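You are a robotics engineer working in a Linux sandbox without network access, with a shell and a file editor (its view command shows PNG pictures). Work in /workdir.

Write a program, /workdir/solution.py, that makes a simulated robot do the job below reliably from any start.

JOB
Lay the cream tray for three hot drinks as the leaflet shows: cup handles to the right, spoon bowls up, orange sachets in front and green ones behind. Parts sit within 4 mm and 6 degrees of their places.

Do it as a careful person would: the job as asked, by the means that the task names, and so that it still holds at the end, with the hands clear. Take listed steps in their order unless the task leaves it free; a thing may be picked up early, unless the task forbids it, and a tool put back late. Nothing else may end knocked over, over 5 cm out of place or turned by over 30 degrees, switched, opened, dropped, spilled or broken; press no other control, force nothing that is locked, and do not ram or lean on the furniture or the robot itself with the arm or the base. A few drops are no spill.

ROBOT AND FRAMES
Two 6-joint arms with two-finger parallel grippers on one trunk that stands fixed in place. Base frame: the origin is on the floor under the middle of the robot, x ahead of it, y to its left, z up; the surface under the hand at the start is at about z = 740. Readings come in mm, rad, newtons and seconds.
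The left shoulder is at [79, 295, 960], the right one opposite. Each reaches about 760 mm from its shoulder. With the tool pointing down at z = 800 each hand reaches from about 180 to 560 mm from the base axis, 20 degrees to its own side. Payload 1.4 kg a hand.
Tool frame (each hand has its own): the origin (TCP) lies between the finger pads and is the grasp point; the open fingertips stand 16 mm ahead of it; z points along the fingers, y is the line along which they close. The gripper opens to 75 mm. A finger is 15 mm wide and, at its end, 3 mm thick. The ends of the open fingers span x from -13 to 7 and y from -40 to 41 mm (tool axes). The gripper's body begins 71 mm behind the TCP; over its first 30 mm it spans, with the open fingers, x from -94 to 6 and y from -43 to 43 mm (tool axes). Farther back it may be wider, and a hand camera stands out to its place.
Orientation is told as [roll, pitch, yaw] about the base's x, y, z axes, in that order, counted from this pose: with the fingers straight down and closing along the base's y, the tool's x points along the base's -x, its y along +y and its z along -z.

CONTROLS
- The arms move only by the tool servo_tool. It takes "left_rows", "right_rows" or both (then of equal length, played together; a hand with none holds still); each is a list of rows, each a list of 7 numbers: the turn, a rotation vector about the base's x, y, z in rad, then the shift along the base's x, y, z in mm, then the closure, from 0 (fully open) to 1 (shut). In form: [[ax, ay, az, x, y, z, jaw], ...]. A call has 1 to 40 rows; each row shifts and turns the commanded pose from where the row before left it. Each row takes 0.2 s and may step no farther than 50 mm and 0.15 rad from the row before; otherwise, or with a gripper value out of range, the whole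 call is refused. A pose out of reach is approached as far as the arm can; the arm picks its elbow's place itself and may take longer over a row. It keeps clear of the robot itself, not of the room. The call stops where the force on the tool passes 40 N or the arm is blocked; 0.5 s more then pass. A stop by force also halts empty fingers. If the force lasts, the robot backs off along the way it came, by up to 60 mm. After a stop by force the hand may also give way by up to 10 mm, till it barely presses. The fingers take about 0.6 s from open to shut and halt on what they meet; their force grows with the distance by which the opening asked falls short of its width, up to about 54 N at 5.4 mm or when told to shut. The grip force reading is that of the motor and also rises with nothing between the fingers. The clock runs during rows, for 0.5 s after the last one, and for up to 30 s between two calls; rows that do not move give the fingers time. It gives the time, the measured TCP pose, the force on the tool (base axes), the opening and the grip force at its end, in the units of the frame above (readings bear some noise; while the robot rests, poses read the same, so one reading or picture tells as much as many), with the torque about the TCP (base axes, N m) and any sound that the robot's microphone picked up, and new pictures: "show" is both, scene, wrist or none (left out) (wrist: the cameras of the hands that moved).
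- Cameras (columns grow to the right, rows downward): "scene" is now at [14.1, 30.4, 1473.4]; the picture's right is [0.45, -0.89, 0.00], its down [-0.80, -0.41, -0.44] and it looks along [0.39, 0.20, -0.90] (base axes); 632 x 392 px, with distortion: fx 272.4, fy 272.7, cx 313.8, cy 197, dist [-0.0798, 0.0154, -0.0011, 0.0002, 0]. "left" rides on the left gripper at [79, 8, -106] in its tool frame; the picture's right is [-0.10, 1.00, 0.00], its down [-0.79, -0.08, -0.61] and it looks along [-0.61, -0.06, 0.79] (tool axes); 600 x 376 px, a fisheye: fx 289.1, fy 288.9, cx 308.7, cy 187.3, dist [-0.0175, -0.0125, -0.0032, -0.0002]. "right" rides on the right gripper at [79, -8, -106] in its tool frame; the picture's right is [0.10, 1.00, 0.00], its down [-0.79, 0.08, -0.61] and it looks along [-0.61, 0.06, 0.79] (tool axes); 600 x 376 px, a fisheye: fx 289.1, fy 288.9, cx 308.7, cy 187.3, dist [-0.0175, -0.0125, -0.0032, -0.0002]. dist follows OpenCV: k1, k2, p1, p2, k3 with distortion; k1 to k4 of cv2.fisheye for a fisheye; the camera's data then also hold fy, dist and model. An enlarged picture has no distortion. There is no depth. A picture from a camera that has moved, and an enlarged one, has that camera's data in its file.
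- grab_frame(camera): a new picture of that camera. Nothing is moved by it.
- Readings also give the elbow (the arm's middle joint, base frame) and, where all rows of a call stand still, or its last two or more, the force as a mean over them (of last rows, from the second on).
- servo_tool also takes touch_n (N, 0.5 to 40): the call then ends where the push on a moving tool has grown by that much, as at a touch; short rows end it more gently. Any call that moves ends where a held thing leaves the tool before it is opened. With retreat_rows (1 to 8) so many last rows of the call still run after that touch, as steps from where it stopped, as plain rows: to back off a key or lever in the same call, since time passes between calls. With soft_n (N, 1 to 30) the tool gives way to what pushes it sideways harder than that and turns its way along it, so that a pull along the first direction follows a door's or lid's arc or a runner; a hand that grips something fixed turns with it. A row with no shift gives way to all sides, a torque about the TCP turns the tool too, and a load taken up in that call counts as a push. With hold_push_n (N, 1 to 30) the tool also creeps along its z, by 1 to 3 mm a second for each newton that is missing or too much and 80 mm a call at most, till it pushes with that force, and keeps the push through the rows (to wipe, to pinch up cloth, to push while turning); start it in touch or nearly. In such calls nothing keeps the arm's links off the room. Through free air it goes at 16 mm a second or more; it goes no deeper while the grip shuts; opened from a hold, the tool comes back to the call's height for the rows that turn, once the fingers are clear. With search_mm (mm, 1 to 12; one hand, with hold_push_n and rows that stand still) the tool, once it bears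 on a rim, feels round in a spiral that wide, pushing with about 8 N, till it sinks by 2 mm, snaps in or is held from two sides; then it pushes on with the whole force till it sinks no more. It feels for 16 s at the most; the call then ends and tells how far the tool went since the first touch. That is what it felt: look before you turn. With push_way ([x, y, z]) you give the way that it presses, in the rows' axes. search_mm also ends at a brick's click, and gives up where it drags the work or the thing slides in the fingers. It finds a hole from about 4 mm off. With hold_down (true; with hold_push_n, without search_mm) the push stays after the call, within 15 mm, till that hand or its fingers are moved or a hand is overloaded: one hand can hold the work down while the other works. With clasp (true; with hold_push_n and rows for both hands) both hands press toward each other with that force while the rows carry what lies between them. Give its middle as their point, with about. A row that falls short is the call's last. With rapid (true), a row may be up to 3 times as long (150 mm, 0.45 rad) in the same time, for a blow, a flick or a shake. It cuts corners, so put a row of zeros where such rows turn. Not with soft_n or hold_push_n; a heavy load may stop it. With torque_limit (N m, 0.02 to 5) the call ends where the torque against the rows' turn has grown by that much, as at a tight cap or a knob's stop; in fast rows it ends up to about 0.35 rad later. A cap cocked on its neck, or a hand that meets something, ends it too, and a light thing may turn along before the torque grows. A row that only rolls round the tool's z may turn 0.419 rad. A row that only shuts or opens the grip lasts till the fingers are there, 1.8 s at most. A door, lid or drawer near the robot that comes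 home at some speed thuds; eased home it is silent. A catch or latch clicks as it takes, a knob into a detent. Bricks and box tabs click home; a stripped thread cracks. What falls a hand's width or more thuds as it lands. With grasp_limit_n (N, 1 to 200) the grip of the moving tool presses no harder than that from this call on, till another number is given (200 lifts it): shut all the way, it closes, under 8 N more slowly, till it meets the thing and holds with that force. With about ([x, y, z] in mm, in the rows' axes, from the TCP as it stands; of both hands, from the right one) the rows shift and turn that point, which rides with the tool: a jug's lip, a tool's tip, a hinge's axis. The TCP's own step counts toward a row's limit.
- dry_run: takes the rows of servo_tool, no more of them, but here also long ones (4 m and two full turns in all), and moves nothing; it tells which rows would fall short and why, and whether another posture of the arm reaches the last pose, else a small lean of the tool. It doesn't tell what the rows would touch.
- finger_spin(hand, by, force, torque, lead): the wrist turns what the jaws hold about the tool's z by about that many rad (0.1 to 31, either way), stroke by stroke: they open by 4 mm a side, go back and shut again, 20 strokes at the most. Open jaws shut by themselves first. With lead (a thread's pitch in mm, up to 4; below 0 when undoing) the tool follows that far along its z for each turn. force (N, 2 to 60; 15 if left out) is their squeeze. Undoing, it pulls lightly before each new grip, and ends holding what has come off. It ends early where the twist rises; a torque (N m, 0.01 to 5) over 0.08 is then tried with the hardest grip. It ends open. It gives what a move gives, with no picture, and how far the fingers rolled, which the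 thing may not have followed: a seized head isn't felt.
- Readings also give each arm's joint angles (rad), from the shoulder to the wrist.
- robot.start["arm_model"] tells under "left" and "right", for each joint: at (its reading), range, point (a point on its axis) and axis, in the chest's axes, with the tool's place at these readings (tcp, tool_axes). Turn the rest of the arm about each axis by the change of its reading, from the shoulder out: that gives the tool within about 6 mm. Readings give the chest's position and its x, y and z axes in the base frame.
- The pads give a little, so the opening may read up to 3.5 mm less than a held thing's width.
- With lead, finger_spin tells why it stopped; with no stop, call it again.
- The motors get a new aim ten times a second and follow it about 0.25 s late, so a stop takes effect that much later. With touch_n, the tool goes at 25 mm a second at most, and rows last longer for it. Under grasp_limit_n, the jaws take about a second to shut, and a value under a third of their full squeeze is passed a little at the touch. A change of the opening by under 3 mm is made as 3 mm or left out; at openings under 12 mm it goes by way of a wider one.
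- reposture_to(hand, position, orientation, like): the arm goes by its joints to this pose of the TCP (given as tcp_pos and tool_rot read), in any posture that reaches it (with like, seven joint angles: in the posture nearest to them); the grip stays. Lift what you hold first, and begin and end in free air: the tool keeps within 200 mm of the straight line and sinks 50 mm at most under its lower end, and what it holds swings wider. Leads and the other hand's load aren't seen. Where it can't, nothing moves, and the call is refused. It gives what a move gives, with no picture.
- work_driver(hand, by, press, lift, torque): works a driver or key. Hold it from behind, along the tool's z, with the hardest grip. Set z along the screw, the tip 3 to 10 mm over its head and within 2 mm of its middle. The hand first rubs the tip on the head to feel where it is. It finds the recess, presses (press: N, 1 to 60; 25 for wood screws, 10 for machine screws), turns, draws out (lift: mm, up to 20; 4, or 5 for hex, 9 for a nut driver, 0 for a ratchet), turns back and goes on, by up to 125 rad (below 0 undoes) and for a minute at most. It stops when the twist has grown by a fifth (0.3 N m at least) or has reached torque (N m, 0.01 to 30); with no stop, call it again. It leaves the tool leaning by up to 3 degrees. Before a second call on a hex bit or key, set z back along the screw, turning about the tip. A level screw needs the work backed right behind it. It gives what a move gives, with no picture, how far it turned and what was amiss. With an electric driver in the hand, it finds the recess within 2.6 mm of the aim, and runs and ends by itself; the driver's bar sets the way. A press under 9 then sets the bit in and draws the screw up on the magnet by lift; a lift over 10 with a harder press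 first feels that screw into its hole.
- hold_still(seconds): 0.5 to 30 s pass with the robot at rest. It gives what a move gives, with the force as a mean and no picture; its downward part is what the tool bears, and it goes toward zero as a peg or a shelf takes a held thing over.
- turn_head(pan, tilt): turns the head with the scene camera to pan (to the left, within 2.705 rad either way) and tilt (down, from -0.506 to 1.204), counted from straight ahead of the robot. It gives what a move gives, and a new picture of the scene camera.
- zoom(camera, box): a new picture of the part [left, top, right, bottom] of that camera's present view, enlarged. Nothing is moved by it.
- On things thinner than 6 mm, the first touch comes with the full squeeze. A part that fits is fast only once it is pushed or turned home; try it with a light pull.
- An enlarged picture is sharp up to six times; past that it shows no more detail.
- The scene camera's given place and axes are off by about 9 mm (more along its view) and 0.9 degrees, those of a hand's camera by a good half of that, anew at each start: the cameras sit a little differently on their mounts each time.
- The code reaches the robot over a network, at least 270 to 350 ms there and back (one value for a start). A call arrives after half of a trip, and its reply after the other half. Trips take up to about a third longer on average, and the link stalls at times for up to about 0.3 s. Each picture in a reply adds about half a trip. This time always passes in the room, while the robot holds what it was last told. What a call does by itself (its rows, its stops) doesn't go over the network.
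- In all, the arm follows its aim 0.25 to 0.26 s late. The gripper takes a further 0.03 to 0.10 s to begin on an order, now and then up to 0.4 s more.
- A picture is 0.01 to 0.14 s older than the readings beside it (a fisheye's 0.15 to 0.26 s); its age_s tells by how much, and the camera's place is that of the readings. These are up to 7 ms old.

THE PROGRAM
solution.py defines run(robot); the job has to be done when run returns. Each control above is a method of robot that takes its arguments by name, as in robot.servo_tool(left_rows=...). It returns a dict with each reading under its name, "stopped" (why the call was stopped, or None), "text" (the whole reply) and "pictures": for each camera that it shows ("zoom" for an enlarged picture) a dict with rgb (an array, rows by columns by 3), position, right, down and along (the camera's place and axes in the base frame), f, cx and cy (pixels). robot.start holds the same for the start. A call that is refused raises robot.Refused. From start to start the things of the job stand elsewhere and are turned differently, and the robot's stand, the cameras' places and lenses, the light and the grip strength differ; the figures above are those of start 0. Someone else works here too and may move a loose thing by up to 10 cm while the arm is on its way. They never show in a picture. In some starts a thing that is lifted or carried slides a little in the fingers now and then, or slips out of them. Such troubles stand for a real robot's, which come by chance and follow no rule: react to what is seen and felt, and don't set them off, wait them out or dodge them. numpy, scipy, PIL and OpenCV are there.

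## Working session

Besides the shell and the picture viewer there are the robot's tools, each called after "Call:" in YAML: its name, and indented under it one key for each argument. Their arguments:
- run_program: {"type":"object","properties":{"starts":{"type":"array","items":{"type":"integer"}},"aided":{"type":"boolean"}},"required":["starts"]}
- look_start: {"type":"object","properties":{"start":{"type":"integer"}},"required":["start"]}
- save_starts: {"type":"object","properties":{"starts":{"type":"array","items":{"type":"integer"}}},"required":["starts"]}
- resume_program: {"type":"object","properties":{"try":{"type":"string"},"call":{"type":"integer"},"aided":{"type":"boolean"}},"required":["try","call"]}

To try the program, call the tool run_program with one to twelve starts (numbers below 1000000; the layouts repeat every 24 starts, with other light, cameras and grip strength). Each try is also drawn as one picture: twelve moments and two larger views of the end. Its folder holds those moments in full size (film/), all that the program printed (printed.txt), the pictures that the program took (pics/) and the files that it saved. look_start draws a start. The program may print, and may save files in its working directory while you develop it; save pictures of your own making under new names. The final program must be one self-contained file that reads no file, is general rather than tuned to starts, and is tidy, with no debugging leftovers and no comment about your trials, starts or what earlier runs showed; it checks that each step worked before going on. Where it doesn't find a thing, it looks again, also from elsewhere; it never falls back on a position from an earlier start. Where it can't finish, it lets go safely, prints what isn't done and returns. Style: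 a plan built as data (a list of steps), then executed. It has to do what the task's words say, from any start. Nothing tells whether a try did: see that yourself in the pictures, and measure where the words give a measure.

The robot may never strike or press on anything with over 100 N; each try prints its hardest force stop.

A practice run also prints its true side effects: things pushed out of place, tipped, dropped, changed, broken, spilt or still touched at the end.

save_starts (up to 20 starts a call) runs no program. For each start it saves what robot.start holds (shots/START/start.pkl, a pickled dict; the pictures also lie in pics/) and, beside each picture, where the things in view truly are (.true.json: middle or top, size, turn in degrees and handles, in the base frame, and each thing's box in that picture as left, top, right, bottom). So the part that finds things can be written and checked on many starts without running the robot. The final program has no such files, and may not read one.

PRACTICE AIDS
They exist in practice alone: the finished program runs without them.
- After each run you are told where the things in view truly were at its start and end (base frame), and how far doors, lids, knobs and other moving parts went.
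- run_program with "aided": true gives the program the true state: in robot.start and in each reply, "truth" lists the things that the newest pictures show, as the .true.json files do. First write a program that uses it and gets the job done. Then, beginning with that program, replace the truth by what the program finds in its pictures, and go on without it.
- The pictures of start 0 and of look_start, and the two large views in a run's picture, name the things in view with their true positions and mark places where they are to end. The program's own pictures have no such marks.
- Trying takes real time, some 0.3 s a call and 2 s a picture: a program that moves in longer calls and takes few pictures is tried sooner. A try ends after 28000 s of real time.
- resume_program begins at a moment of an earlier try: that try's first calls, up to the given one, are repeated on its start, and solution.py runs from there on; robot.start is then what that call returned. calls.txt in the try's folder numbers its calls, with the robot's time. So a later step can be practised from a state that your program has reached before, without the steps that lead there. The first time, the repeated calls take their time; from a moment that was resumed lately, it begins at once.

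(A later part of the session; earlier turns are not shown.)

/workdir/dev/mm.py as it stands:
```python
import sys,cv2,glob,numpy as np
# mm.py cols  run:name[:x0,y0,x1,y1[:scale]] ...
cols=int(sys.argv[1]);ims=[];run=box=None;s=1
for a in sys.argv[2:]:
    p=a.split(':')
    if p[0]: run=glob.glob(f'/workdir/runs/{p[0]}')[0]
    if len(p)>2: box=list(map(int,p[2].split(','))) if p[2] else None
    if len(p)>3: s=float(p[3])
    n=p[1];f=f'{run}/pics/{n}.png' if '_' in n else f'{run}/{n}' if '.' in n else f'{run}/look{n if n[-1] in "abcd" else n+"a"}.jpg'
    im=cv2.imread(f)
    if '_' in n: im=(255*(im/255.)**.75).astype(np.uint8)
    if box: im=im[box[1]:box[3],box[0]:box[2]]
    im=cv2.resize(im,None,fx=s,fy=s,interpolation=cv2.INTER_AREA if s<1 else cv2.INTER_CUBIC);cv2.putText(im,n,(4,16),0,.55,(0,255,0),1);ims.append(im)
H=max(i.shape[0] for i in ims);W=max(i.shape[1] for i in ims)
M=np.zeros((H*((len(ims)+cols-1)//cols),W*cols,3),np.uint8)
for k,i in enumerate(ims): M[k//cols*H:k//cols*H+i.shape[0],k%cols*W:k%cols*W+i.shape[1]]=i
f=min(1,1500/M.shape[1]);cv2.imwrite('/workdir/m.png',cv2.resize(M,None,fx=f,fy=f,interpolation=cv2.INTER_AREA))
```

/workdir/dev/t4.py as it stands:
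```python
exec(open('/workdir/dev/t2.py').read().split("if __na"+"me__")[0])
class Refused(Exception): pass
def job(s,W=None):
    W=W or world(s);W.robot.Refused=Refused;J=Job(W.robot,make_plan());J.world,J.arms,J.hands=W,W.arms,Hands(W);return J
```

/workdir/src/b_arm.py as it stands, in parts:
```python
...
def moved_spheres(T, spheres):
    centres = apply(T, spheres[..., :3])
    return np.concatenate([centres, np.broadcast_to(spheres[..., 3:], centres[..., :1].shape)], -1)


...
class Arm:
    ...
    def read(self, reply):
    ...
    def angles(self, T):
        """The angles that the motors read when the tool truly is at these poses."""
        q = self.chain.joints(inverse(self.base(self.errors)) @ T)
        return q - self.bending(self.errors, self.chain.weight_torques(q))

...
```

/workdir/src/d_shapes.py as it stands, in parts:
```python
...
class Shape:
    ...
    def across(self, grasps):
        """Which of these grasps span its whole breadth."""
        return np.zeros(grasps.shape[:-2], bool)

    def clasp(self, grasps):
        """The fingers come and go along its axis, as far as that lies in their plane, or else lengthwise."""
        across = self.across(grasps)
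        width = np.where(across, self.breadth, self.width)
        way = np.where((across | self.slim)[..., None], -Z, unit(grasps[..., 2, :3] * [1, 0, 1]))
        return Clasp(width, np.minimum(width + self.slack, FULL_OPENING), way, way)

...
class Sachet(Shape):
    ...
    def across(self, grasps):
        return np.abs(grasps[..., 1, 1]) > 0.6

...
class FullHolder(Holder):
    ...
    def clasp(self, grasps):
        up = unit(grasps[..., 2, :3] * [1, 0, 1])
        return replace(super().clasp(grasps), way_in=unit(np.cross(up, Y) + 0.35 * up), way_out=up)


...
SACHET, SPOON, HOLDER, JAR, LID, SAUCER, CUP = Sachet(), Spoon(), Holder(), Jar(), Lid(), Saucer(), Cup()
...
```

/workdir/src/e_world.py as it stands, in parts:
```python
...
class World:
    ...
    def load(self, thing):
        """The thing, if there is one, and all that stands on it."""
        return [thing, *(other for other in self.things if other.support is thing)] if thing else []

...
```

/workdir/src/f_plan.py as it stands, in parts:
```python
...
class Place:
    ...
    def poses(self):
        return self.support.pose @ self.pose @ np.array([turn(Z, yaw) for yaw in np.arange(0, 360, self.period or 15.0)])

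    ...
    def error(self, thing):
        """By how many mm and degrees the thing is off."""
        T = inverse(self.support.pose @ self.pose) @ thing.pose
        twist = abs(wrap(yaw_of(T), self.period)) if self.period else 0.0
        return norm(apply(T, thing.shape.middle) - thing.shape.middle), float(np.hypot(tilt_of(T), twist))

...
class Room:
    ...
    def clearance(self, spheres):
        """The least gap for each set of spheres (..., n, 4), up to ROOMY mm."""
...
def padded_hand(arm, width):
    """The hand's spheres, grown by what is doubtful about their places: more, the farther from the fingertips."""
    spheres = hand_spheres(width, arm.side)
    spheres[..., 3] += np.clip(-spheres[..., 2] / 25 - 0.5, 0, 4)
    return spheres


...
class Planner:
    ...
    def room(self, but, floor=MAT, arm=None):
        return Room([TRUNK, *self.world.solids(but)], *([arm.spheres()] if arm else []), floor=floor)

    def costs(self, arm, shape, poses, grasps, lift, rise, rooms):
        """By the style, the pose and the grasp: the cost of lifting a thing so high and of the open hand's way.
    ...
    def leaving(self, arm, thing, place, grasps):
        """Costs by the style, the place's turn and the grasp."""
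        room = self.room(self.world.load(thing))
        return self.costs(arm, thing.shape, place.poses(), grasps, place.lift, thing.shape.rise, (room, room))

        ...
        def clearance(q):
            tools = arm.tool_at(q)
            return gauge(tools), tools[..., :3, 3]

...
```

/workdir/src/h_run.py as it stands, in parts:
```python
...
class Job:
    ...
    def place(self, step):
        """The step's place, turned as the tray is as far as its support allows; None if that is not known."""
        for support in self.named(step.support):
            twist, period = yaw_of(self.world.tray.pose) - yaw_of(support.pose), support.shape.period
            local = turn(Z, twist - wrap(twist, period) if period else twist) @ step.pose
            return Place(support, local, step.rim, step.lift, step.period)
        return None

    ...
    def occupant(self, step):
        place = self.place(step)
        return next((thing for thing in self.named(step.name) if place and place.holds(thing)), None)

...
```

```bash
cd /workdir; awk '/===== spoon/{n++} n>=1' runs/035_start145/log.txt | cut -c1-200 | tail -32; echo; awk '/===== spoon/{n++} n>=1' runs/035_start124/log.txt | cut -c1-200 | head -52 | grep -v "^  lower\|^L1[01]"
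```

```text
L103 c627 cam[-0.2 -0.0 0.2 -0.0 0.0 -0.0] sspo 0.79/24 [0.3 -0.0 0.2 -0.0 -0.5 0.2] tray 0.00/0
  meeting 18.86
L104 c631 cam[-0.2 0.3 0.5 0.1 -0.1 -0.1] sspo 0.89/65 [-0.0 -0.1 0.1 0.2 0.5 0.5] tray 0.98/677
L105 c634 cam[0.3 -0.1 -0.0 -0.0 -0.0 -0.0] sspo 0.83/69 [-0.4 -0.3 -0.6 -0.1 -0.2 0.0] tray 0.94/517
L106 c637 cam[0.0 -0.1 -0.2 -0.0 0.0 -0.0] sspo 0.87/69 [-0.2 -0.0 0.1 -0.1 0.1 0.0] tray 0.92/480
  approach [-0.4 -0.6  2.5 -0.3  0.1  0.2]
L107 c644 cam[0.2 0.1 0.0 0.0 -0.0 -0.0] sspo 0.70/20 [0.0 0.0 0.0 0.0 0.0 -0.5] tray 0.96/267
  at [-0.0  0.5 -0.4 -0.2  0.0 -0.3] [-1.4  0.9  0.4]
  width 4.8
  released 24.0
L108 c654 cam[0.1 -0.2 -0.0 0.0 0.0 0.0] sspo 0.96/51 [0.9 -0.3 0.5 -0.1 0.1 -0.9] tray 0.96/380
  put cost 10.96 [ inf  inf 28.8 11.0]
  SOUND 656 heard: thud
TROUBLE Trouble('the spoon slipped from the left hand') call 656 carry_out:2560 put:2241 travel:2054 swing:358 follow:352 play_rows:330 check_grip:316
doubts
sighting spoon [584.1  60.1 756.0] 0 0.88
FOUND spoon True [581.0  56.6 755.6] 90.71 [574.1 115.1 883.7]
===== spoon 2 call 669 clock 1277.0 cpu 86
L109 c671 cam[-0.6 -1.3 -0.4 -0.1 -0.0 -0.0] tray 0.90/372
L110 c674 cam[0.2 0.4 0.1 -0.0 -0.0 -0.0] tray 0.85/234
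measure L111 spoon 0.79/70 #2 0.52 mine 122.9 -81.2 10.5 91.3 90.3 TRUE 54.0 -111.0 14.0 180.0 98.0
sighting spoon [486.0 267.0 756.0] 0 0.22
sighting spoon [636.5   1.2 756.0] 0 0.74
TROUBLE again Trouble('there is no way to bring the spoon to its place') call 680 attempt:2575 carry_out:2551 next_move:2544
doubts sspo 0.50/66
===== spoon 6 call 682 clock 1323.7 cpu 95
L112! c684 cam[0.1 -0.5 -0.2 -0.0 -0.0 0.0] tray 0.67/182
L113! c687 cam[-0.2 0.2 0.1 0.0 0.0 -0.0] tray 0.76/188
measure L114 spoon 0.23/206 #2 0.19 mine 155.4 -141.9 9.0 125.1 88.6 TRUE 54.0 -111.0 14.0 180.0 98.0
sighting spoon [447.0  -8.0 756.0] 0 0.88
TROUBLE again Trouble('there is no way to bring the spoon to its place') call 693 attempt:2575 carry_out:2551 next_move:2544
doubts

===== spoon 1 call 615 clock 1119.1 cpu 73
route spoon 27.8 right True True
  approach [-2.0  1.3 -0.2  0.2  0.1  0.0]
  at [-0.7 -0.2 -0.9 -0.2 -0.4  0.0] [ 0.4 -1.5  0.1]
  width 3.0
  meeting 17.61
  approach [ 1.0 -0.1 -0.6  0.3  0.2  1.0]
  at [-0.7 -0.1  0.4  0.7  0.6  1.6] [ 1.2  0.4 -0.6]
  width 4.5
  released 24.0
  put cost 12.19 [ inf  inf  inf 12.2]
  at rim [-0.1  0.3 -0.7  0.4  0.4 -0.5]
  released -22.0
placed spoon 3.5/4.6 mine 86.7 147.4 68.4 -4.1 4.1 TRUE 87.0 148.0 69.0 -1.0 5.0
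measure L117 holder 0.70/538 #1 0.68 mine 71.5 147.8 40.5 1.5 0.0 TRUE 71.0 148.0 40.0 1.0 0.0
measure L117 spoon 0.90/69 #0 0.90 mine 87.0 147.9 68.2 -2.6 4.1 TRUE 87.0 148.0 69.0 -1.0 5.0
doubts sspo 0.58/38
===== spoon 2 call 708 clock 1306.8 cpu 91
route spoon 9.7 left True A
  approach [-0.4 -1.4 -0.1  0.1  0.1 -0.1]
L120 c720 cam[0.1 -0.1 -0.0 0.0 -0.0 0.0] sspo 0.77/26 [0.1 -0.0 0.0 0.0 0.0 -0.1] hhol 0.74/189 [-0.1 0.2 0.0 -0.0 -0.0 0.0] tray 0.89/240
  at [-0.1  0.6 -0.4 -0.2  0.4  0.1] [-1.3  0.5  0.4]
  pinch [-0.3  0.2  0.5 -0.2  0.1  0.6]
  width 4.6
  released -22.0
L121 c734 cam[0.1 0.0 0.2 -0.0 0.1 -0.0] sspo 0.96/53 [0.1 -0.2 0.0 0.0 -0.7 0.1] tray 0.92/548
placed spoon 0.6/0.8 mine 89.3 148.0 68.6 0.7 0.7 TRUE 88.0 148.0 69.0 2.0 0.0
L122! c737 cam[-0.2 -0.2 0.0 -0.0 0.0 0.0] tray 0.98/169
L123 c740 cam[-0.1 0.0 0.0 0.0 0.0 0.0] tray 0.89/255
measure L124 holder 0.70/538 #0 0.70 mine 70.9 147.7 40.6 0.1 0.0 TRUE 70.0 148.0 40.0 0.0 0.0
measure L124 spoon 0.86/73 #0 0.86 mine 89.1 147.8 68.6 0.1 0.7 TRUE 88.0 148.0 69.0 2.0 0.0
doubts sspo 0.55/38
```

```bash
cd /workdir; ls runs/035_start145/pics | awk -F_ '$1>=655' | grep png | tr '\n' ' '; python3 dev/mm.py 3 035_start145:111a 035_start145:111b 035_start145:111c 035_start145:114a 035_start124:143a 035_start124:146a
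```

```text
659_zoom.png 660_left.png 662_zoom.png 663_zoom.png 664_zoom.png 667_zoom.png 668_right.png 670_right.png 677_right.png 686_right.png 689_zoom.png 690_right.png 692_zoom.png 693_left.png 695_zoom.png 696_left.png 704_left.png 713_zoom.png 714_left.png 726_zoom.png 727_zoom.png 728_zoom.png 729_zoom.png 732_left.png 733_zoom.png 735_left.png 736_zoom.png 738_zoom.png 740_left.png 742_zoom.png 743_zoom.png 745_left.png 746_zoom.png 748_left.png 749_zoom.png 751_zoom.png 754_right.png 756_zoom.png 757_zoom.png 
```

View /workdir/m.png

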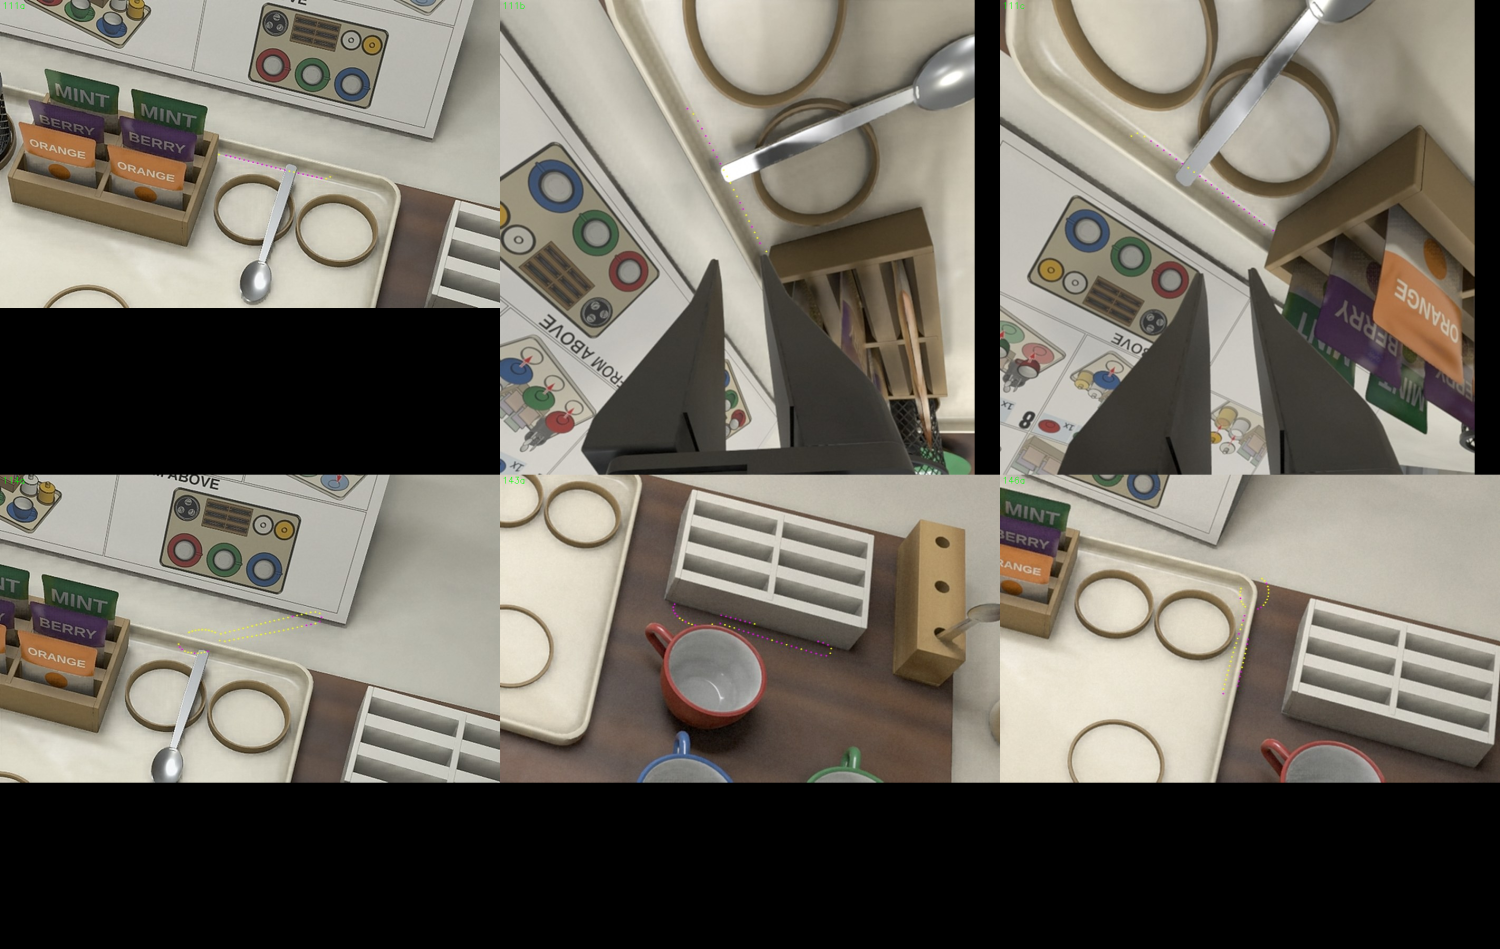

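```bash
cd /workdir; cat dev/ss.py; python3 dev/ss.py '035_start109' | cut -c1-150 | head -130
```

```text
import sys,glob,re,numpy as np
# spoon story: per move: route, then for the moved spoon: placed(yaw err mine) / measured mine / true
N=np.array([[91.3,148.7,0],[62.8,132.2,-120],[62.8,165.2,120]]);E=[]
w=lambda a,p=360:(a+p/2)%p-p/2
for r in sorted(glob.glob('/workdir/runs/'+sys.argv[1])):
    out=[];cur=None
    for l in open(r+'/log.txt'):
        f=l.split()
        if l.startswith('route'): out.append(f"\n  {f[1][0]}{f[-3][0]}{f[-4]}{'S'*(f[-2]!='True')}{'H'*(f[-1]=='True')}") if f[1] in('spoon','holder') else 0;cur=None
        if l.startswith('  lead'): out.append(f'lead{float(f[1]):+.0f}')
        if l.startswith('TROUBLE'): out.append('<'+l[8:70].strip()+'>')
        if (l.startswith('placed') or l.startswith('measure')) and ('spoon' in l or 'holder' in l):
            m=np.array(l.split('mine')[1].split()[:5],float);t=np.array(l.split('TRUE')[1].split(),float) if 'TRUE' in l else m*np.nan
            if 'holder' in l:
                if l[0]=='m': out.append(f"H{w(m[3],120):+.0f}/{w(t[3],120):+.0f}")
                continue
            k=np.linalg.norm(N[:,:2]-m[:2],axis=1).argmin()
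            if np.linalg.norm(N[k,:2]-m[:2])>15: continue
            if np.linalg.norm(t[:2]-m[:2])>8: t=t*np.nan
            if l[0]=='p': cur=k;out.append(f"{'BRL'[k]}:{w(m[3]-N[k,2]):+.0f}")
            else:
                E.append((k,w(m[3]-t[3]),m[4]-t[4],*(m[:2]-t[:2])))
                if k==cur or len(sys.argv)>2: out.append(f"{'brl'[k]}[{np.linalg.norm(m[:2]-N[k,:2]):.1f}/{np.linalg.norm(t[:2]-N[k,:2]):.1f} y{w(m[3]-N[k,2]):+.0f}/{w(t[3]-N[k,2]):+.0f} t{m[4]:.0f}/{t[4]:.0f}]")
    print(r.split('_')[-1],*out)
E=np.array(E)
for k in range(3): e=E[E[:,0]==k][:,1:];print('BRL'[k],len(e),np.nanmean(e,0).round(1),np.nanstd(e,0).round(1))
start109 
  hl2.0 H-0/-1 
  sr29.6SH B:+30 H-0/+0 b[3.8/3.7 y+30/+30 t3/3] 
  sl4.4 B:-2 H-2/-1 b[2.7/2.1 y-4/-3 t4/5] 
  sl7.1 B:-3 H-1/-1 b[2.5/2.4 y-3/-2 t1/1] 
  sr15.0H R:+1 H-1/-2 r[0.9/1.4 y+4/+5 t0/0] 
  sl3.4 R:-1 H-1/-2 r[1.4/2.3 y-0/-1 t0/1] 
  sr24.8H L:-2 H+2/+2 l[3.6/3.8 y-0/+0 t2/2] 
  sl20.6 B:+0 H+0/+0 b[5.3/4.4 y-1/+1 t4/5] 
  sl20.8 B:+2 H+1/+0 b[10.9/5.3 y+3/-1 t8/6] <again Trouble('there is no way to bring the spoon to its place> <again Trouble('there is no way to bring
  sl14.1 R:+4 H+4/+3 r[1.6/2.3 y+5/+5 t1/0] 
  sl36.4 L:+2 H+6/+6 l[5.6/6.4 y-1/+5 t3/3] 
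  sl31.6 L:+5 H+6/+6 l[6.6/7.0 y+6/+7 t4/3] 
  hl6.7 H+2/+1 
  sl87.4 B:+0 H-3/-4 b[5.0/3.7 y-2/-2 t4/6] 
  sl10.0 L:-4 H-3/-4 l[0.1/0.3 y-2/-3 t0/0] 
  hl6.2 H-0/-1 <Trouble('the white jar is not where it should be') call 1758 c> H-1/-1 H-1/-1 
  sl32.0 B:-1 H-0/-1 b[5.0/4.4 y+2/+0 t4/6] 
  sl34.1 B:-3 H+0/+0 b[5.4/5.5 y-3/-1 t4/5] 
  sl21.5 B:-4 H+0/+0 b[6.0/5.3 y-4/-4 t4/6] 
  sl12.7 R:+1 H+2/+1 r[1.3/2.0 y+1/+0 t1/0] 
  sl23.6 B:-1 H+0/+0 b[6.3/5.3 y-3/-2 t4/6] 
  sl8.4 L:-3 H+0/+0 l[3.6/2.5 y-1/-1 t2/1] 
  sl33.0 B:-4 H-0/-1 b[5.7/4.4 y-3/-2 t4/5] 
  sl36.9 B:-4 H-1/-1 b[5.7/4.4 y-4/-4 t3/5] 
  sl6.8 L:-5 H-4/-4 l[3.7/4.4 y-5/-5 t2/2] 
  sl35.7 B:-6 H-4/-5 b[5.3/4.6 y-4/-1 t4/6] 
  sl9.4 R:-4 H-5/-5 r[1.1/1.8 y-4/-4 t2/2] 
  sl6.6 R:-5 H-5/-5 r[5.7/5.3 y-3/-4 t3/3] 
  sl8.4 R:-6 H-5/-5 r[2.8/2.9 y-4/-5 t0/0] 
  sl8.1 L:-3 H-5/-5 l[1.7/2.0 y-7/-7 t1/2] 
  sl12.2 L:-5 H-5/-5 l[1.8/2.0 y-7/-8 t2/2] 
  sl12.4 L:-2 H-4/-5 l[2.8/1.8 y-5/-4 t2/2] H-4/-5 
  sl12.4 L:-7 H-4/-5 l[1.8/2.2 y-6/-5 t1/2] 
  sl12.3 L:-4 H-4/-5 l[1.1/2.0 y-6/-6 t0/0] 
  sl15.3 L:-2 H-3/-4 l[2.3/1.8 y-3/-4 t2/2]
B 37 [-0.3 -0.7 -1.2  0.8] [2.1 1.4 1.8 1. ]
R 34 [0.3 0.4 0.5 0.7] [0.9 0.4 0.6 0.3]
L 32 [ 0.3 -0.2  0.3 -0.5] [4.4 0.8 0.8 0.8]
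```

```bash
cd /workdir; cat > dev/t26.py <<'EOF'
exec(open('/workdir/dev/t4.py').read())
np.set_printoptions(precision=1,suppress=True,linewidth=200)
for run in sys.argv[1:]:
    s=int(run.split('start')[1]);W=load(f'{run}/end.pkl',s%24);J=job(s%24,W);P=J.hands.planner
    for a in W.arms: print(a.errors[:12].round(1))
    steps=[st for st in J.plan if st.name=='spoon'][3:]
    st=steps[0];place=J.place(st);t=J.occupant(st);print(place.poses()[0][:3,3],place.error(t));arm=W.arms[0]
    G=SPOON.grasps;rooms=(P.room(W.load(t)),P.room([t]))
    c=P.costs(arm,SPOON,place.poses(),G,0,0,rooms)[:,0];l=P.leaving(arm,t,place,G)[:,0]
    for k in np.argsort(c.min(0))[:14]:
        g=G[k];T=place.poses()[0]@g;cl=SPOON.clasp(g)
        print(k,'edge' if SPOON.across(g) else 'flat','h',g[2,3].round(),'z',T[:3,2].round(2),'x',T[:3,0].round(1),'adj',c[:,k],'leave',l[:,k],'q',arm.angles(T).round(2),'gap',rooms[1].clearance(moved_spheres(T,padded_hand(arm,cl.gap))).round(1))
    print('edges')
    for k in np.flatnonzero(SPOON.across(G)):
        g=G[k];T=place.poses()[0]@g;cl=SPOON.clasp(g)
        print(k,'z',T[:3,2].round(2),'x',T[:3,0].round(1),'adj',c[:,k],'leave',l[:,k],'q',arm.angles(T).round(2),'gap',rooms[1].clearance(moved_spheres(T,padded_hand(arm,cl.gap))).round(1))
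EOF
python3 dev/t26.py 035_start109 | cut -c1-200
```

```text
[  0.3   0.3  -0.8  -2.9   1.3  -1.3 -11.9   1.2  -1.1  -0.3  -0.8  -0.1]
[ 0.4  0.2  0.4  1.   1.6 -1.9 11.4  4.9 -0.6 -0.  -0.9  0.3]
[562.7 270.7 757. ] (2.8224464977462236, 5.731274736080708)
10 flat h 113.0 z [ 0.   0.2 -1. ] x [-0.1 -1.  -0.2] adj [ inf  inf  inf 18.4] leave [ inf  inf  inf 18.4] q [0.  1.1 0.5 1.6 1.7 1.6] gap 3.7
30 flat h 113.0 z [-0.  -0.3 -0.9] x [ 0.1  0.9 -0.3] adj [ inf  inf  inf 19.4] leave [ inf  inf  inf 19.4] q [ 0.   1.1  0.5  1.6  1.2 -1.6] gap 5.8
11 flat h 113.0 z [ 0.   0.3 -0.9] x [-0.1 -0.9 -0.3] adj [ inf  inf  inf 19.8] leave [ inf  inf  inf 19.8] q [0.1 1.1 0.5 1.6 1.9 1.6] gap 6.2
43 edge h 112.0 z [ 0.3 -0.  -0.9] x [-0.9  0.1 -0.3] adj [23. 25. inf inf] leave [23.4 25.   inf  inf] q [0.1 0.9 1.1 0.9 1.6 0. ] gap -0.2
29 flat h 113.0 z [-0.  -0.2 -1. ] x [ 0.1  1.  -0.2] adj [ inf  inf  inf 27.1] leave [ inf  inf  inf 27.1] q [ 0.1  1.1  0.5  1.6  1.4 -1.5] gap 3.7
9 flat h 114.0 z [ 0.  0. -1.] x [-0.1 -1.   0. ] adj [ inf  inf  inf 40.6] leave [ inf  inf  inf 40.6] q [-0.   1.2  0.5  1.6  1.6  1.5] gap 1.3
42 edge h 112.0 z [ 0.2 -0.  -1. ] x [-1.   0.1 -0.2] adj [ inf  inf  inf 48.4] leave [ inf  inf  inf 48.4] q [0.1 1.1 0.5 1.4 1.6 0. ] gap 3.1
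1 flat h 107.0 z [-0.1 -1.  -0.2] x [-0.  -0.2  1. ] adj [inf inf inf inf] leave [inf inf inf inf] q [-0.3  1.6  0.5  2.2  0.3  0.5] gap -2.4
7 flat h 113.0 z [-0.  -0.3 -0.9] x [-0.1 -0.9  0.3] adj [inf inf inf inf] leave [inf inf inf inf] q [-0.1  1.2  0.5  1.6  1.2  1.4] gap -1.1
6 flat h 112.0 z [-0.  -0.5 -0.9] x [-0.  -0.9  0.5] adj [inf inf inf inf] leave [inf inf inf inf] q [-0.2  1.2  0.5  1.6  1.   1.3] gap -1.7
5 flat h 112.0 z [-0.  -0.6 -0.8] x [-0.  -0.8  0.6] adj [inf inf inf inf] leave [inf inf inf inf] q [-0.2  1.3  0.5  1.6  0.9  1.2] gap -3.7
8 flat h 113.0 z [-0.  -0.2 -1. ] x [-0.1 -1.   0.2] adj [inf inf inf inf] leave [inf inf inf inf] q [-0.1  1.2  0.5  1.6  1.4  1.4] gap -1.8
12 flat h 112.0 z [ 0.   0.5 -0.9] x [-0.  -0.9 -0.5] adj [inf inf inf inf] leave [inf inf inf inf] q [0.1 1.2 0.5 1.6 2.1 1.7] gap 4.5
13 flat h 112.0 z [ 0.   0.6 -0.8] x [-0.  -0.8 -0.6] adj [inf inf inf inf] leave [inf inf inf inf] q [0.2 1.2 0.5 1.6 2.2 1.8] gap 0.6
edges
38 z [-0.5  0.  -0.9] x [-0.9  0.   0.5] adj [inf inf inf inf] leave [inf inf inf inf] q [0.1 1.3 0.5 1.9 1.6 0. ] gap 4.8
39 z [-0.3  0.  -0.9] x [-0.9  0.1  0.3] adj [inf inf inf inf] leave [inf inf inf inf] q [0.1 1.3 0.5 1.8 1.6 0. ] gap 5.3
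40 z [-0.2  0.  -1. ] x [-1.   0.1  0.2] adj [inf inf inf inf] leave [inf inf inf inf] q [0.1 1.2 0.5 1.7 1.6 0. ] gap 6.1
41 z [ 0.  0. -1.] x [-1.   0.1  0. ] adj [inf inf inf inf] leave [inf inf inf inf] q [0.1 1.2 0.5 1.5 1.6 0. ] gap 6.2
42 z [ 0.2 -0.  -1. ] x [-1.   0.1 -0.2] adj [ inf  inf  inf 48.4] leave [ inf  inf  inf 48.4] q [0.1 1.1 0.5 1.4 1.6 0. ] gap 3.1
43 z [ 0.3 -0.  -0.9] x [-0.9  0.1 -0.3] adj [23. 25. inf inf] leave [23.4 25.   inf  inf] q [0.1 0.9 1.1 0.9 1.6 0. ] gap -0.2
44 z [ 0.5 -0.  -0.9] x [-0.9  0.  -0.5] adj [inf inf inf inf] leave [inf inf inf inf] q [0.1 0.7 1.4 0.6 1.6 0. ] gap -2.4
45 z [ 0.6 -0.  -0.8] x [-0.8  0.  -0.6] adj [inf inf inf inf] leave [inf inf inf inf] q [0.1 0.6 1.7 0.3 1.6 0. ] gap -3.7
46 z [ 0.8 -0.  -0.6] x [-0.6  0.  -0.8] adj [inf inf inf inf] leave [inf inf inf inf] q [ 0.1  0.5  1.9 -0.1  1.6  0. ] gap -5.0
47 z [ 0.9 -0.1 -0.5] x [-0.5  0.  -0.9] adj [inf inf inf inf] leave [inf inf inf inf] q [ 0.1  0.5  2.1 -0.4  1.6  0. ] gap -6.0
48 z [ 0.5 -0.  -0.9] x [ 0.9 -0.   0.5] adj [inf inf inf inf] leave [inf inf inf inf] q [ 0.1  0.5  1.9  0.3  1.6 -3.1] gap -6.8
49 z [ 0.3 -0.  -0.9] x [ 0.9 -0.1  0.3] adj [inf inf inf inf] leave [inf inf inf inf] q [ 0.1  0.6  1.7  0.6  1.6 -3.1] gap -6.1
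50 z [ 0.2 -0.  -1. ] x [ 1.  -0.1  0.2] adj [inf inf inf inf] leave [inf inf inf inf] q [ 0.1  0.7  1.4  0.9  1.6 -3.1] gap -5.5
51 z [ 0.  0. -1.] x [ 1.  -0.1  0. ] adj [inf inf inf inf] leave [inf inf inf inf] q [ 0.1  0.8  1.1  1.3  1.6 -3.1] gap -4.6
52 z [-0.2  0.  -1. ] x [ 1.  -0.1 -0.2] adj [inf inf inf inf] leave [inf inf inf inf] q [ 0.1  1.1  0.5  1.7  1.6 -3.1] gap -3.4
53 z [-0.3  0.  -0.9] x [ 0.9 -0.1 -0.3] adj [inf inf inf inf] leave [inf inf inf inf] q [ 0.1  1.2  0.5  1.9  1.6 -3.1] gap -1.5
54 z [-0.5  0.  -0.9] x [ 0.9 -0.  -0.5] adj [inf inf inf inf] leave [inf inf inf inf] q [ 0.1  1.2  0.5  2.   1.6 -3.1] gap 0.9
55 z [-0.6  0.  -0.8] x [ 0.8 -0.  -0.6] adj [inf inf inf inf] leave [inf inf inf inf] q [ 0.1  1.3  0.5  2.1  1.6 -3.1] gap -0.0
56 z [-0.8  0.  -0.6] x [ 0.6 -0.  -0.8] adj [inf inf inf inf] leave [inf inf inf inf] q [ 0.1  1.3  0.5  2.3  1.6 -3.1] gap -16.9
57 z [-0.9  0.1 -0.5] x [ 0.5 -0.  -0.9] adj [inf inf inf inf] leave [inf inf inf inf] q [ 0.1  1.4  0.5  2.4  1.6 -3.1] gap -29.9
```

```bash
cd /workdir; awk '/===== spoon/{n++} n>=2 && n<=3' runs/035_start109/log.txt | cut -c1-190; grep -n -A28 "route spoon 20.6" runs/035_start109/log.txt | cut -c1-190
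```

```text
===== spoon 2 call 801 clock 1431.3 cpu 98
route spoon 4.4 left True False
L127 c805 cam[0.5 -1.1 -0.2 -0.1 -0.0 -0.0] sspo 1.00/43 [0.0 0.0 0.0 -0.0 0.2 0.2] hhol 0.80/250 [-0.1 0.1 0.0 0.0 0.0 0.7] tray 0.92/262
L128 c807 cam[-0.3 -0.3 -0.2 -0.0 0.0 -0.0] sspo 1.00/36 [0.1 -0.1 0.0 -0.1 0.1 -0.4] hhol 0.74/193 [0.1 0.2 0.1 -0.0 0.0 0.6] tray 0.80/25
  approach [ 0.9  1.9 -1.3  0.0  0.3  0.4]
L129 c814 cam[0.2 0.5 -0.0 0.0 -0.0 0.0] sspo 0.92/37 [-0.0 0.0 0.0 0.0 0.0 -0.2] hhol 0.75/190 [-0.2 -0.2 -0.0 0.0 0.0 -0.5] tray 1.00/16
  at [-0.2 -0.4  0.8 -0.2  0.4 -1.1] [ 0.3  0.6 -0.1]
  width 21.8
L130 c827 cam[-0.1 0.4 0.0 0.0 0.0 0.0] sspo 0.85/60 [1.7 -0.2 1.1 0.6 -0.3 -1.0] tray 0.00/1
  put cost 0.74 [0.7 inf inf inf]
L131 c830 cam[0.2 -0.3 0.2 -0.0 -0.0 -0.0] hhol 0.88/260 [0.4 0.1 0.1 -0.0 0.0 -1.1] sspo 0.84/99 [1.3 -0.0 0.3 0.6 0.9 -1.2] tray 0.93/214
  lower 82.0 [ 5.5 -1.2  2.0  0.3 -2.2 -1.9] [ 2.4 -0.3  0.2] mine 73.5 147.7 40.7 -0.9 0.0 TRUE 73.0 148.0 40.0 -1.0 0.0
L132 c836 cam[0.2 0.2 -0.1 0.0 -0.0 0.0] sspo 0.91/91 [0.4 -0.1 -0.5 0.4 1.3 -0.9] tray 0.94/239
  lower 59.8 [ 2.7 -0.4  0.4 -0.1 -0.1 -0.3] [-1.4  0.2  0.0] mine 73.5 147.6 40.7 -1.5 0.0 TRUE 73.0 148.0 40.0 -1.0 0.0
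  at rim [-0.4  0.4 -0.1 -0.1 -0.0 -0.2]
L133 c849 cam[-0.1 0.6 -0.2 0.0 -0.0 -0.0] sspo 0.97/32 [0.3 -0.1 -0.3 0.4 0.8 -0.8] tray 0.95/44
  lower 0 [ 1.9 -0.4 -3.2 -0.5 -2.1  0.5] [-0.6  0.3  1.3] mine 73.6 147.6 40.6 -1.2 0.0 TRUE 73.0 148.0 40.0 -1.0 0.0
  released 24.0
L134 c858 cam[0.2 0.0 0.1 -0.0 -0.0 0.0] sspo 0.86/64 [-0.1 -0.1 -0.0 -0.2 -3.0 -0.6] tray 0.95/334
placed spoon 3.3/3.2 mine 89.3 147.5 68.6 -1.9 3.0 TRUE 90.0 147.0 69.0 -3.0 5.0
L135! c861 cam[0.0 -0.4 -0.2 -0.0 -0.0 0.0] tray 0.95/174
L136 c864 cam[0.4 0.2 0.2 0.0 -0.0 0.1] tray 0.92/296
measure L137 holder 0.66/532 #0 0.66 mine 73.8 147.8 40.6 -1.5 0.0 TRUE 73.0 148.0 40.0 -1.0 0.0
measure L137 spoon 0.83/69 #0 0.83 mine 89.1 147.2 68.5 -4.3 3.5 TRUE 90.0 147.0 69.0 -3.0 5.0
doubts gcup 0.59/128
===== spoon 3 call 869 clock 1557.9 cpu 105
route spoon 7.1 left True False
L138 c872 cam[0.4 -0.8 0.1 0.0 -0.0 -0.0] sspo 0.93/54 [0.1 -0.0 0.0 -0.1 0.2 -0.3] hhol 0.83/361 [-0.1 -0.0 -0.1 -0.0 0.0 0.6] tray 0.95/413
L139 c874 cam[-0.3 -0.1 -0.1 0.0 0.0 -0.1] sspo 0.88/33 [0.0 -0.0 0.0 -0.1 0.1 0.5] hhol 0.74/188 [0.0 0.1 0.0 0.0 0.0 0.1] tray 0.95/154
  approach [ 0.0 -0.4 -0.5 -0.2  0.3  0.9]
L140 c881 cam[0.1 0.1 -0.2 -0.0 -0.0 -0.0] sspo 0.86/35 [0.0 -0.0 0.0 0.0 0.1 0.5] hhol 0.74/187 [-0.2 -0.1 0.1 0.0 -0.0 -0.1] tray 0.96/112
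  at [-0.6 -0.6  0.5 -0.1  0.2  1.2] [-1.3  0.1  0.5]
  width 21.8
L141 c891 cam[0.3 0.1 0.1 -0.0 -0.0 0.0] sspo 0.96/52 [-0.1 -0.0 0.0 0.3 -0.9 -0.3] tray 0.95/125
  put cost 1.34 [1.3 inf inf inf]
L142 c894 cam[0.2 0.2 0.0 -0.0 -0.0 0.0] hhol 0.86/293 [0.1 -0.1 0.0 0.0 0.0 -0.2] sspo 0.87/93 [0.1 0.1 -0.2 0.4 -0.7 -0.4] tray 0.93/278
  lower 82.0 [-3.0  0.1 -4.2  0.5  0.6 -0.2] [-3.4 -0.4 -0.6] mine 73.7 147.7 40.6 -2.0 0.0 TRUE 73.0 148.0 40.0 -1.0 0.0
L143 c900 cam[-0.5 0.2 -0.3 0.0 0.0 -0.0] sspo 0.90/86 [0.1 -0.1 -0.0 0.2 -0.2 -0.3] tray 0.94/329
  lower 59.8 [ 0.3 -0.0  0.8 -0.4  0.2  1.3] [-3.1  0.7 -0.5] mine 73.9 147.8 40.6 -0.6 0.0 TRUE 73.0 148.0 40.0 -1.0 0.0
  at rim [ 0.1  0.3  0.0 -0.5  0.0  1.4]
L144 c915 cam[0.4 -0.3 0.0 -0.0 -0.0 0.0] sspo 0.92/26 [-0.0 -0.0 -0.0 -0.0 -0.5 0.1] tray 0.94/119
  lower 0 [-1.1 -0.6 -2.2 -0.9 -0.1  0.8] [-1.1 -0.1 -0.2] mine 73.7 147.8 40.6 -1.5 0.0 TRUE 73.0 148.0 40.0 -1.0 0.0
  released 24.0
L145 c924 cam[-0.1 -0.1 -0.1 0.0 0.0 0.0] sspo 0.97/60 [0.2 -0.4 0.0 0.2 0.3 -0.7] tray 0.95/409
placed spoon 0.8/1.5 mine 93.3 146.7 68.6 -3.1 0.4 TRUE 93.0 147.0 69.0 -2.0 1.0
L146! c927 cam[-0.1 -0.3 -0.3 -0.0 -0.0 -0.0] tray 0.95/170
L147 c930 cam[0.3 0.1 0.0 -0.0 -0.1 -0.0] tray 0.92/293
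measure L148 holder 0.67/539 #1 0.65 mine 73.9 147.9 40.4 -0.7 0.0 TRUE 73.0 148.0 40.0 -1.0 0.0
measure L148 spoon 0.81/73 #0 0.81 mine 92.9 146.8 68.4 -2.7 0.6 TRUE 93.0 147.0 69.0 -2.0 1.0
doubts gcup 0.55/128
445:route spoon 20.6 left True False
446-L188 c1160 cam[0.1 -0.2 -0.1 0.0 -0.0 0.1] sspo 0.98/45 [0.1 -0.0 -0.0 -0.1 0.1 -0.2] hhol 0.81/260 [-0.2 -0.1 0.1 -0.0 0.0 -0.6] tray 0.91/600
447-L189 c1162 cam[-0.2 0.3 0.1 0.0 0.0 -0.0] sspo 0.85/27 [-0.0 -0.1 0.0 -0.0 -0.1 1.0] hhol 0.74/143 [0.0 -0.2 0.1 0.0 -0.0 0.0] tray 0.89/325
448-  approach [-3.4  0.8 -1.0 -0.3  0.6  1.1]
449-L190 c1169 cam[-0.4 0.2 -0.0 0.0 0.0 0.0] sspo 0.74/31 [0.0 -0.0 0.0 0.0 -0.1 0.5] hhol 0.72/145 [0.1 -0.1 0.1 0.0 -0.0 -0.2] tray 0.87/269
450-  at [ 0.2 -0.2 -0.0  0.1  0.9  2.3] [-3.5  0.0 -0.7]
451-  width 4.6
452-L191 c1179 cam[0.3 -0.4 0.1 -0.1 0.0 0.0] sspo 0.86/44 [0.3 -0.2 -0.2 -0.3 0.3 -1.0] tray 0.95/338
453-  put cost 14.34 [ inf  inf  inf 14.3]
454-L192 c1182 cam[0.1 0.2 -0.1 0.0 0.0 0.0] hhol 0.81/263 [-0.2 -0.2 0.2 0.0 -0.0 -0.4] sspo 0.82/72 [0.1 -0.2 -0.1 -0.3 0.0 -0.9] tray 0.96/535
455-  lower 82.0 [ 0.0  1.6  0.9  0.6 -0.6  0.1] [ 3.8  0.7 -0.1] mine 70.7 147.8 40.9 1.0 0.0 TRUE 70.0 148.0 40.0 0.0 0.0
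456-L193 c1188 cam[-0.1 0.1 0.0 0.1 -0.0 0.0] sspo 0.81/64 [-0.4 -0.1 -0.3 -0.1 0.2 -0.9] tray 0.96/544
457-  lower 59.8 [-1.1 -0.7  0.2 -0.0  0.4 -1.7] [-2.2  0.0  0.5] mine 70.7 147.8 40.8 -0.5 0.0 TRUE 70.0 148.0 40.0 0.0 0.0
458-  at rim [ 0.2 -0.6  0.6 -0.1  0.5 -1.7]
459-L194 c1207 cam[0.3 0.3 -0.2 0.0 -0.0 0.0] sspo 0.82/17 [-0.2 -0.3 -0.5 0.4 0.2 -1.1] tray 0.88/299
460-  lower 0 [ 0.1 -1.0 -0.5 -0.8  1.3 -2.2] [3.3 0.3 0.6] mine 70.5 147.6 40.9 -0.9 0.0 TRUE 70.0 147.0 40.0 0.0 0.0
461-  released 12.0
462-L195 c1214 cam[-1.4 -0.3 -0.1 0.0 0.0 -0.1] sspo 0.80/45 [-0.2 -0.1 0.0 -0.2 -3.5 -1.0] tray 0.90/577
463-placed spoon 4.0/3.7 mine 85.9 147.6 68.6 0.1 3.6 TRUE 87.0 148.0 69.0 1.0 5.0
464-L196! c1217 cam[0.0 0.2 -0.3 0.0 -0.0 -0.0] tray 0.97/173
465-L197 c1220 cam[0.3 0.0 -0.2 -0.0 -0.1 -0.0] tray 0.89/272
466-measure L198 holder 0.63/425 #0 0.63 mine 71.0 147.8 40.6 0.4 0.0 TRUE 70.0 148.0 40.0 0.0 0.0
467-measure L198 spoon 0.76/63 #0 0.76 mine 86.1 147.7 68.5 -0.6 3.5 TRUE 87.0 148.0 69.0 1.0 5.0
468-measure L198 spoon 0.82/71 #0 0.82 mine 59.7 128.5 68.6 -122.3 2.7 TRUE 59.0 128.0 69.0 239.0 3.0
469-measure L198 spoon 0.80/65 #4 0.48 mine 62.8 165.4 68.7 117.8 0.9 TRUE 62.0 166.0 69.0 117.0 3.0
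470-doubts gcup 0.61/128
471-===== spoon 4 call 1225 clock 2266.9 cpu 158
472-route spoon 20.8 left True False
473-L199 c1228 cam[0.0 0.1 0.1 0.0 0.0 -0.0] sspo 0.82/51 [-0.0 -0.1 0.0 0.0 -0.2 0.1] hhol 0.81/253 [-0.2 -0.0 0.0 0.0 0.0 -0.6] tray 0.93/604
```

```bash
cd /workdir; grep -n -A48 "===== white jar 1" runs/035_start109/log.txt | cut -c1-170; grep -h "gsau" runs/035_start109/log.txt | grep doubts | head -5
```

```text
682:===== white jar 1 call 1724 clock 3225.8 cpu 231
683-route white jar 1.5 left True False
684-L282 c1728 cam[0.5 -0.8 -0.4 -0.0 -0.0 -0.0] wjar 0.86/236 [-1.1 -2.1 2.3 -0.1 0.0 -0.0] tray 0.00/0
685-L283 c1730 cam[-0.1 -0.2 0.1 0.0 0.0 0.0] wjar 0.82/117 [0.0 0.2 -0.2 -0.0 -0.0 -0.0] tray 0.00/0
686-  approach [ 1.4 -0.6  0.3 -0.2 -0.1 -0.2]
687-L284! c1736 cam[-0.2 -0.1 -0.0 0.0 -0.0 0.0] wjar 0.63/111 [0.0 0.1 0.0 -0.0 0.0 0.0] tray 0.00/0
688-  at [-0.1  0.7 -0.3 -0.4  0.2 -0.2] [-1.1 -0.6  0.8]
689-  width 4.6
690-L285 c1742 cam[0.2 -0.2 -0.0 -0.0 0.0 -0.0] wjar 0.78/101 [-1.0 0.1 0.7 -0.3 -0.6 0.8] tray 0.00/0
691-  put cost 0.73 [0.7]
692-L286! c1746 cam[0.3 1.0 -0.1 0.0 -0.0 -0.0] wjar 0.61/131 [-0.6 0.0 -0.1 -0.3 0.1 0.5] tray 0.96/486
693-  lower 35.0 [ 4.6 -4.2 -5.7 -1.6 -1.0 -1.3] [-1.6  1.3 -1.0]
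694-L287 c1752 cam[-0.1 -0.0 -0.2 -0.1 0.0 0.0] wjar 0.73/112 [-0.1 -0.0 0.2 -0.1 -0.3 0.2] tray 0.95/475
695-  lower 13.1 [-0.0  0.4  0.8  0.2  0.2  0.1] [-1.8  0.4 -0.4]
696-  at rim [-0.4  0.4 -0.4  0.3  0.3  0.0]
697-L288! c1758 cam[-0.6 -0.3 -0.5 -0.1 -0.0 0.1] wjar 0.42/31 [-0.0 -0.0 -0.0 0.1 -0.0 -0.1] tray 0.70/131
698-TROUBLE Trouble('the white jar is not where it should be') call 1758 carry_out:2560 put:2246 watch:2217 watch:2121
699-doubts gcup 0.58/128 gsau 0.25/28 gsau 0.07/28
700-MOVED green saucer 0.07
701-sighting green saucer [ 316.0 -288.0  746.0] 0 0.03
702-sighting green saucer [ 312.0 -276.0  744.0] 0 0.02
703-sighting green saucer [ 336.0 -268.0  744.0] 0 0.01
704-FOUND green saucer False [    0.0     0.0 -3000.0] 0.0 [712.5 417.3 743.8]
705-doubts bsau 0.00/0 hhol 0.10/3 sspo 0.00/0 sspo 0.00/0 sspo 0.00/0
706-sighting green saucer [834.5 435.3 744.0] 0 0.0
707-sighting green saucer [ 316.0 -288.0  746.0] 0 0.01
708-sighting green saucer [ 312.0 -276.0  744.0] 0 0.02
709-sighting green saucer [ 336.0 -268.0  744.0] 0 0.01
710-FOUND green saucer False [    0.0     0.0 -3000.0] 0.0 [712.5 417.3 743.8]
711-sighting green saucer [ 526.0 -292.0  746.0] 0 0.0
712-sighting green saucer [394.0 -28.0 746.0] 0 0.0
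713-sighting green saucer [ 486.0 -216.0  746.0] 0 0.0
714-sighting green saucer [ 526.0 -296.0  744.0] 0 0.0
715-sighting green saucer [570.0  16.0 744.0] 0 0.0
716-sighting green saucer [522.0 -40.0 744.0] 0 0.0
717-sighting green saucer [278.0 -80.0 746.0] 0 0.0
718-sighting green saucer [ 330.0 -260.0  744.0] 0 0.02
719-sighting green saucer [ 590.0 -386.0  746.0] 0 0.0
720-sighting green saucer [ 590.0 -382.0  744.0] 0 0.0
721-sighting green saucer [ 546.0 -222.0  744.0] 0 0.0
722-sighting green saucer [ 338.0 -258.0  746.0] 0 0.48
723-sighting green saucer [ 338.0 -254.0  744.0] 0 0.48
724-sighting green saucer [666.0  32.0 746.0] 0 0.37
725-sighting green saucer [658.0  32.0 744.0] 0 0.34
726-sighting green saucer [ 322.0 -288.0  746.0] 0 0.23
727-sighting green saucer [ 330.0 -276.0  744.0] 0 0.01
728-sighting green saucer [ 554.0 -430.0  746.0] 0 0.0
729-sighting green saucer [ 590.0 -402.0  746.0] 0 0.0
730-sighting green saucer [ 550.0 -422.0  744.0] 0 0.0
doubts gcup 0.58/128 gsau 0.25/28 gsau 0.07/28
doubts gcup 0.57/111 gsau 0.27/59 gsau 0.19/58
```

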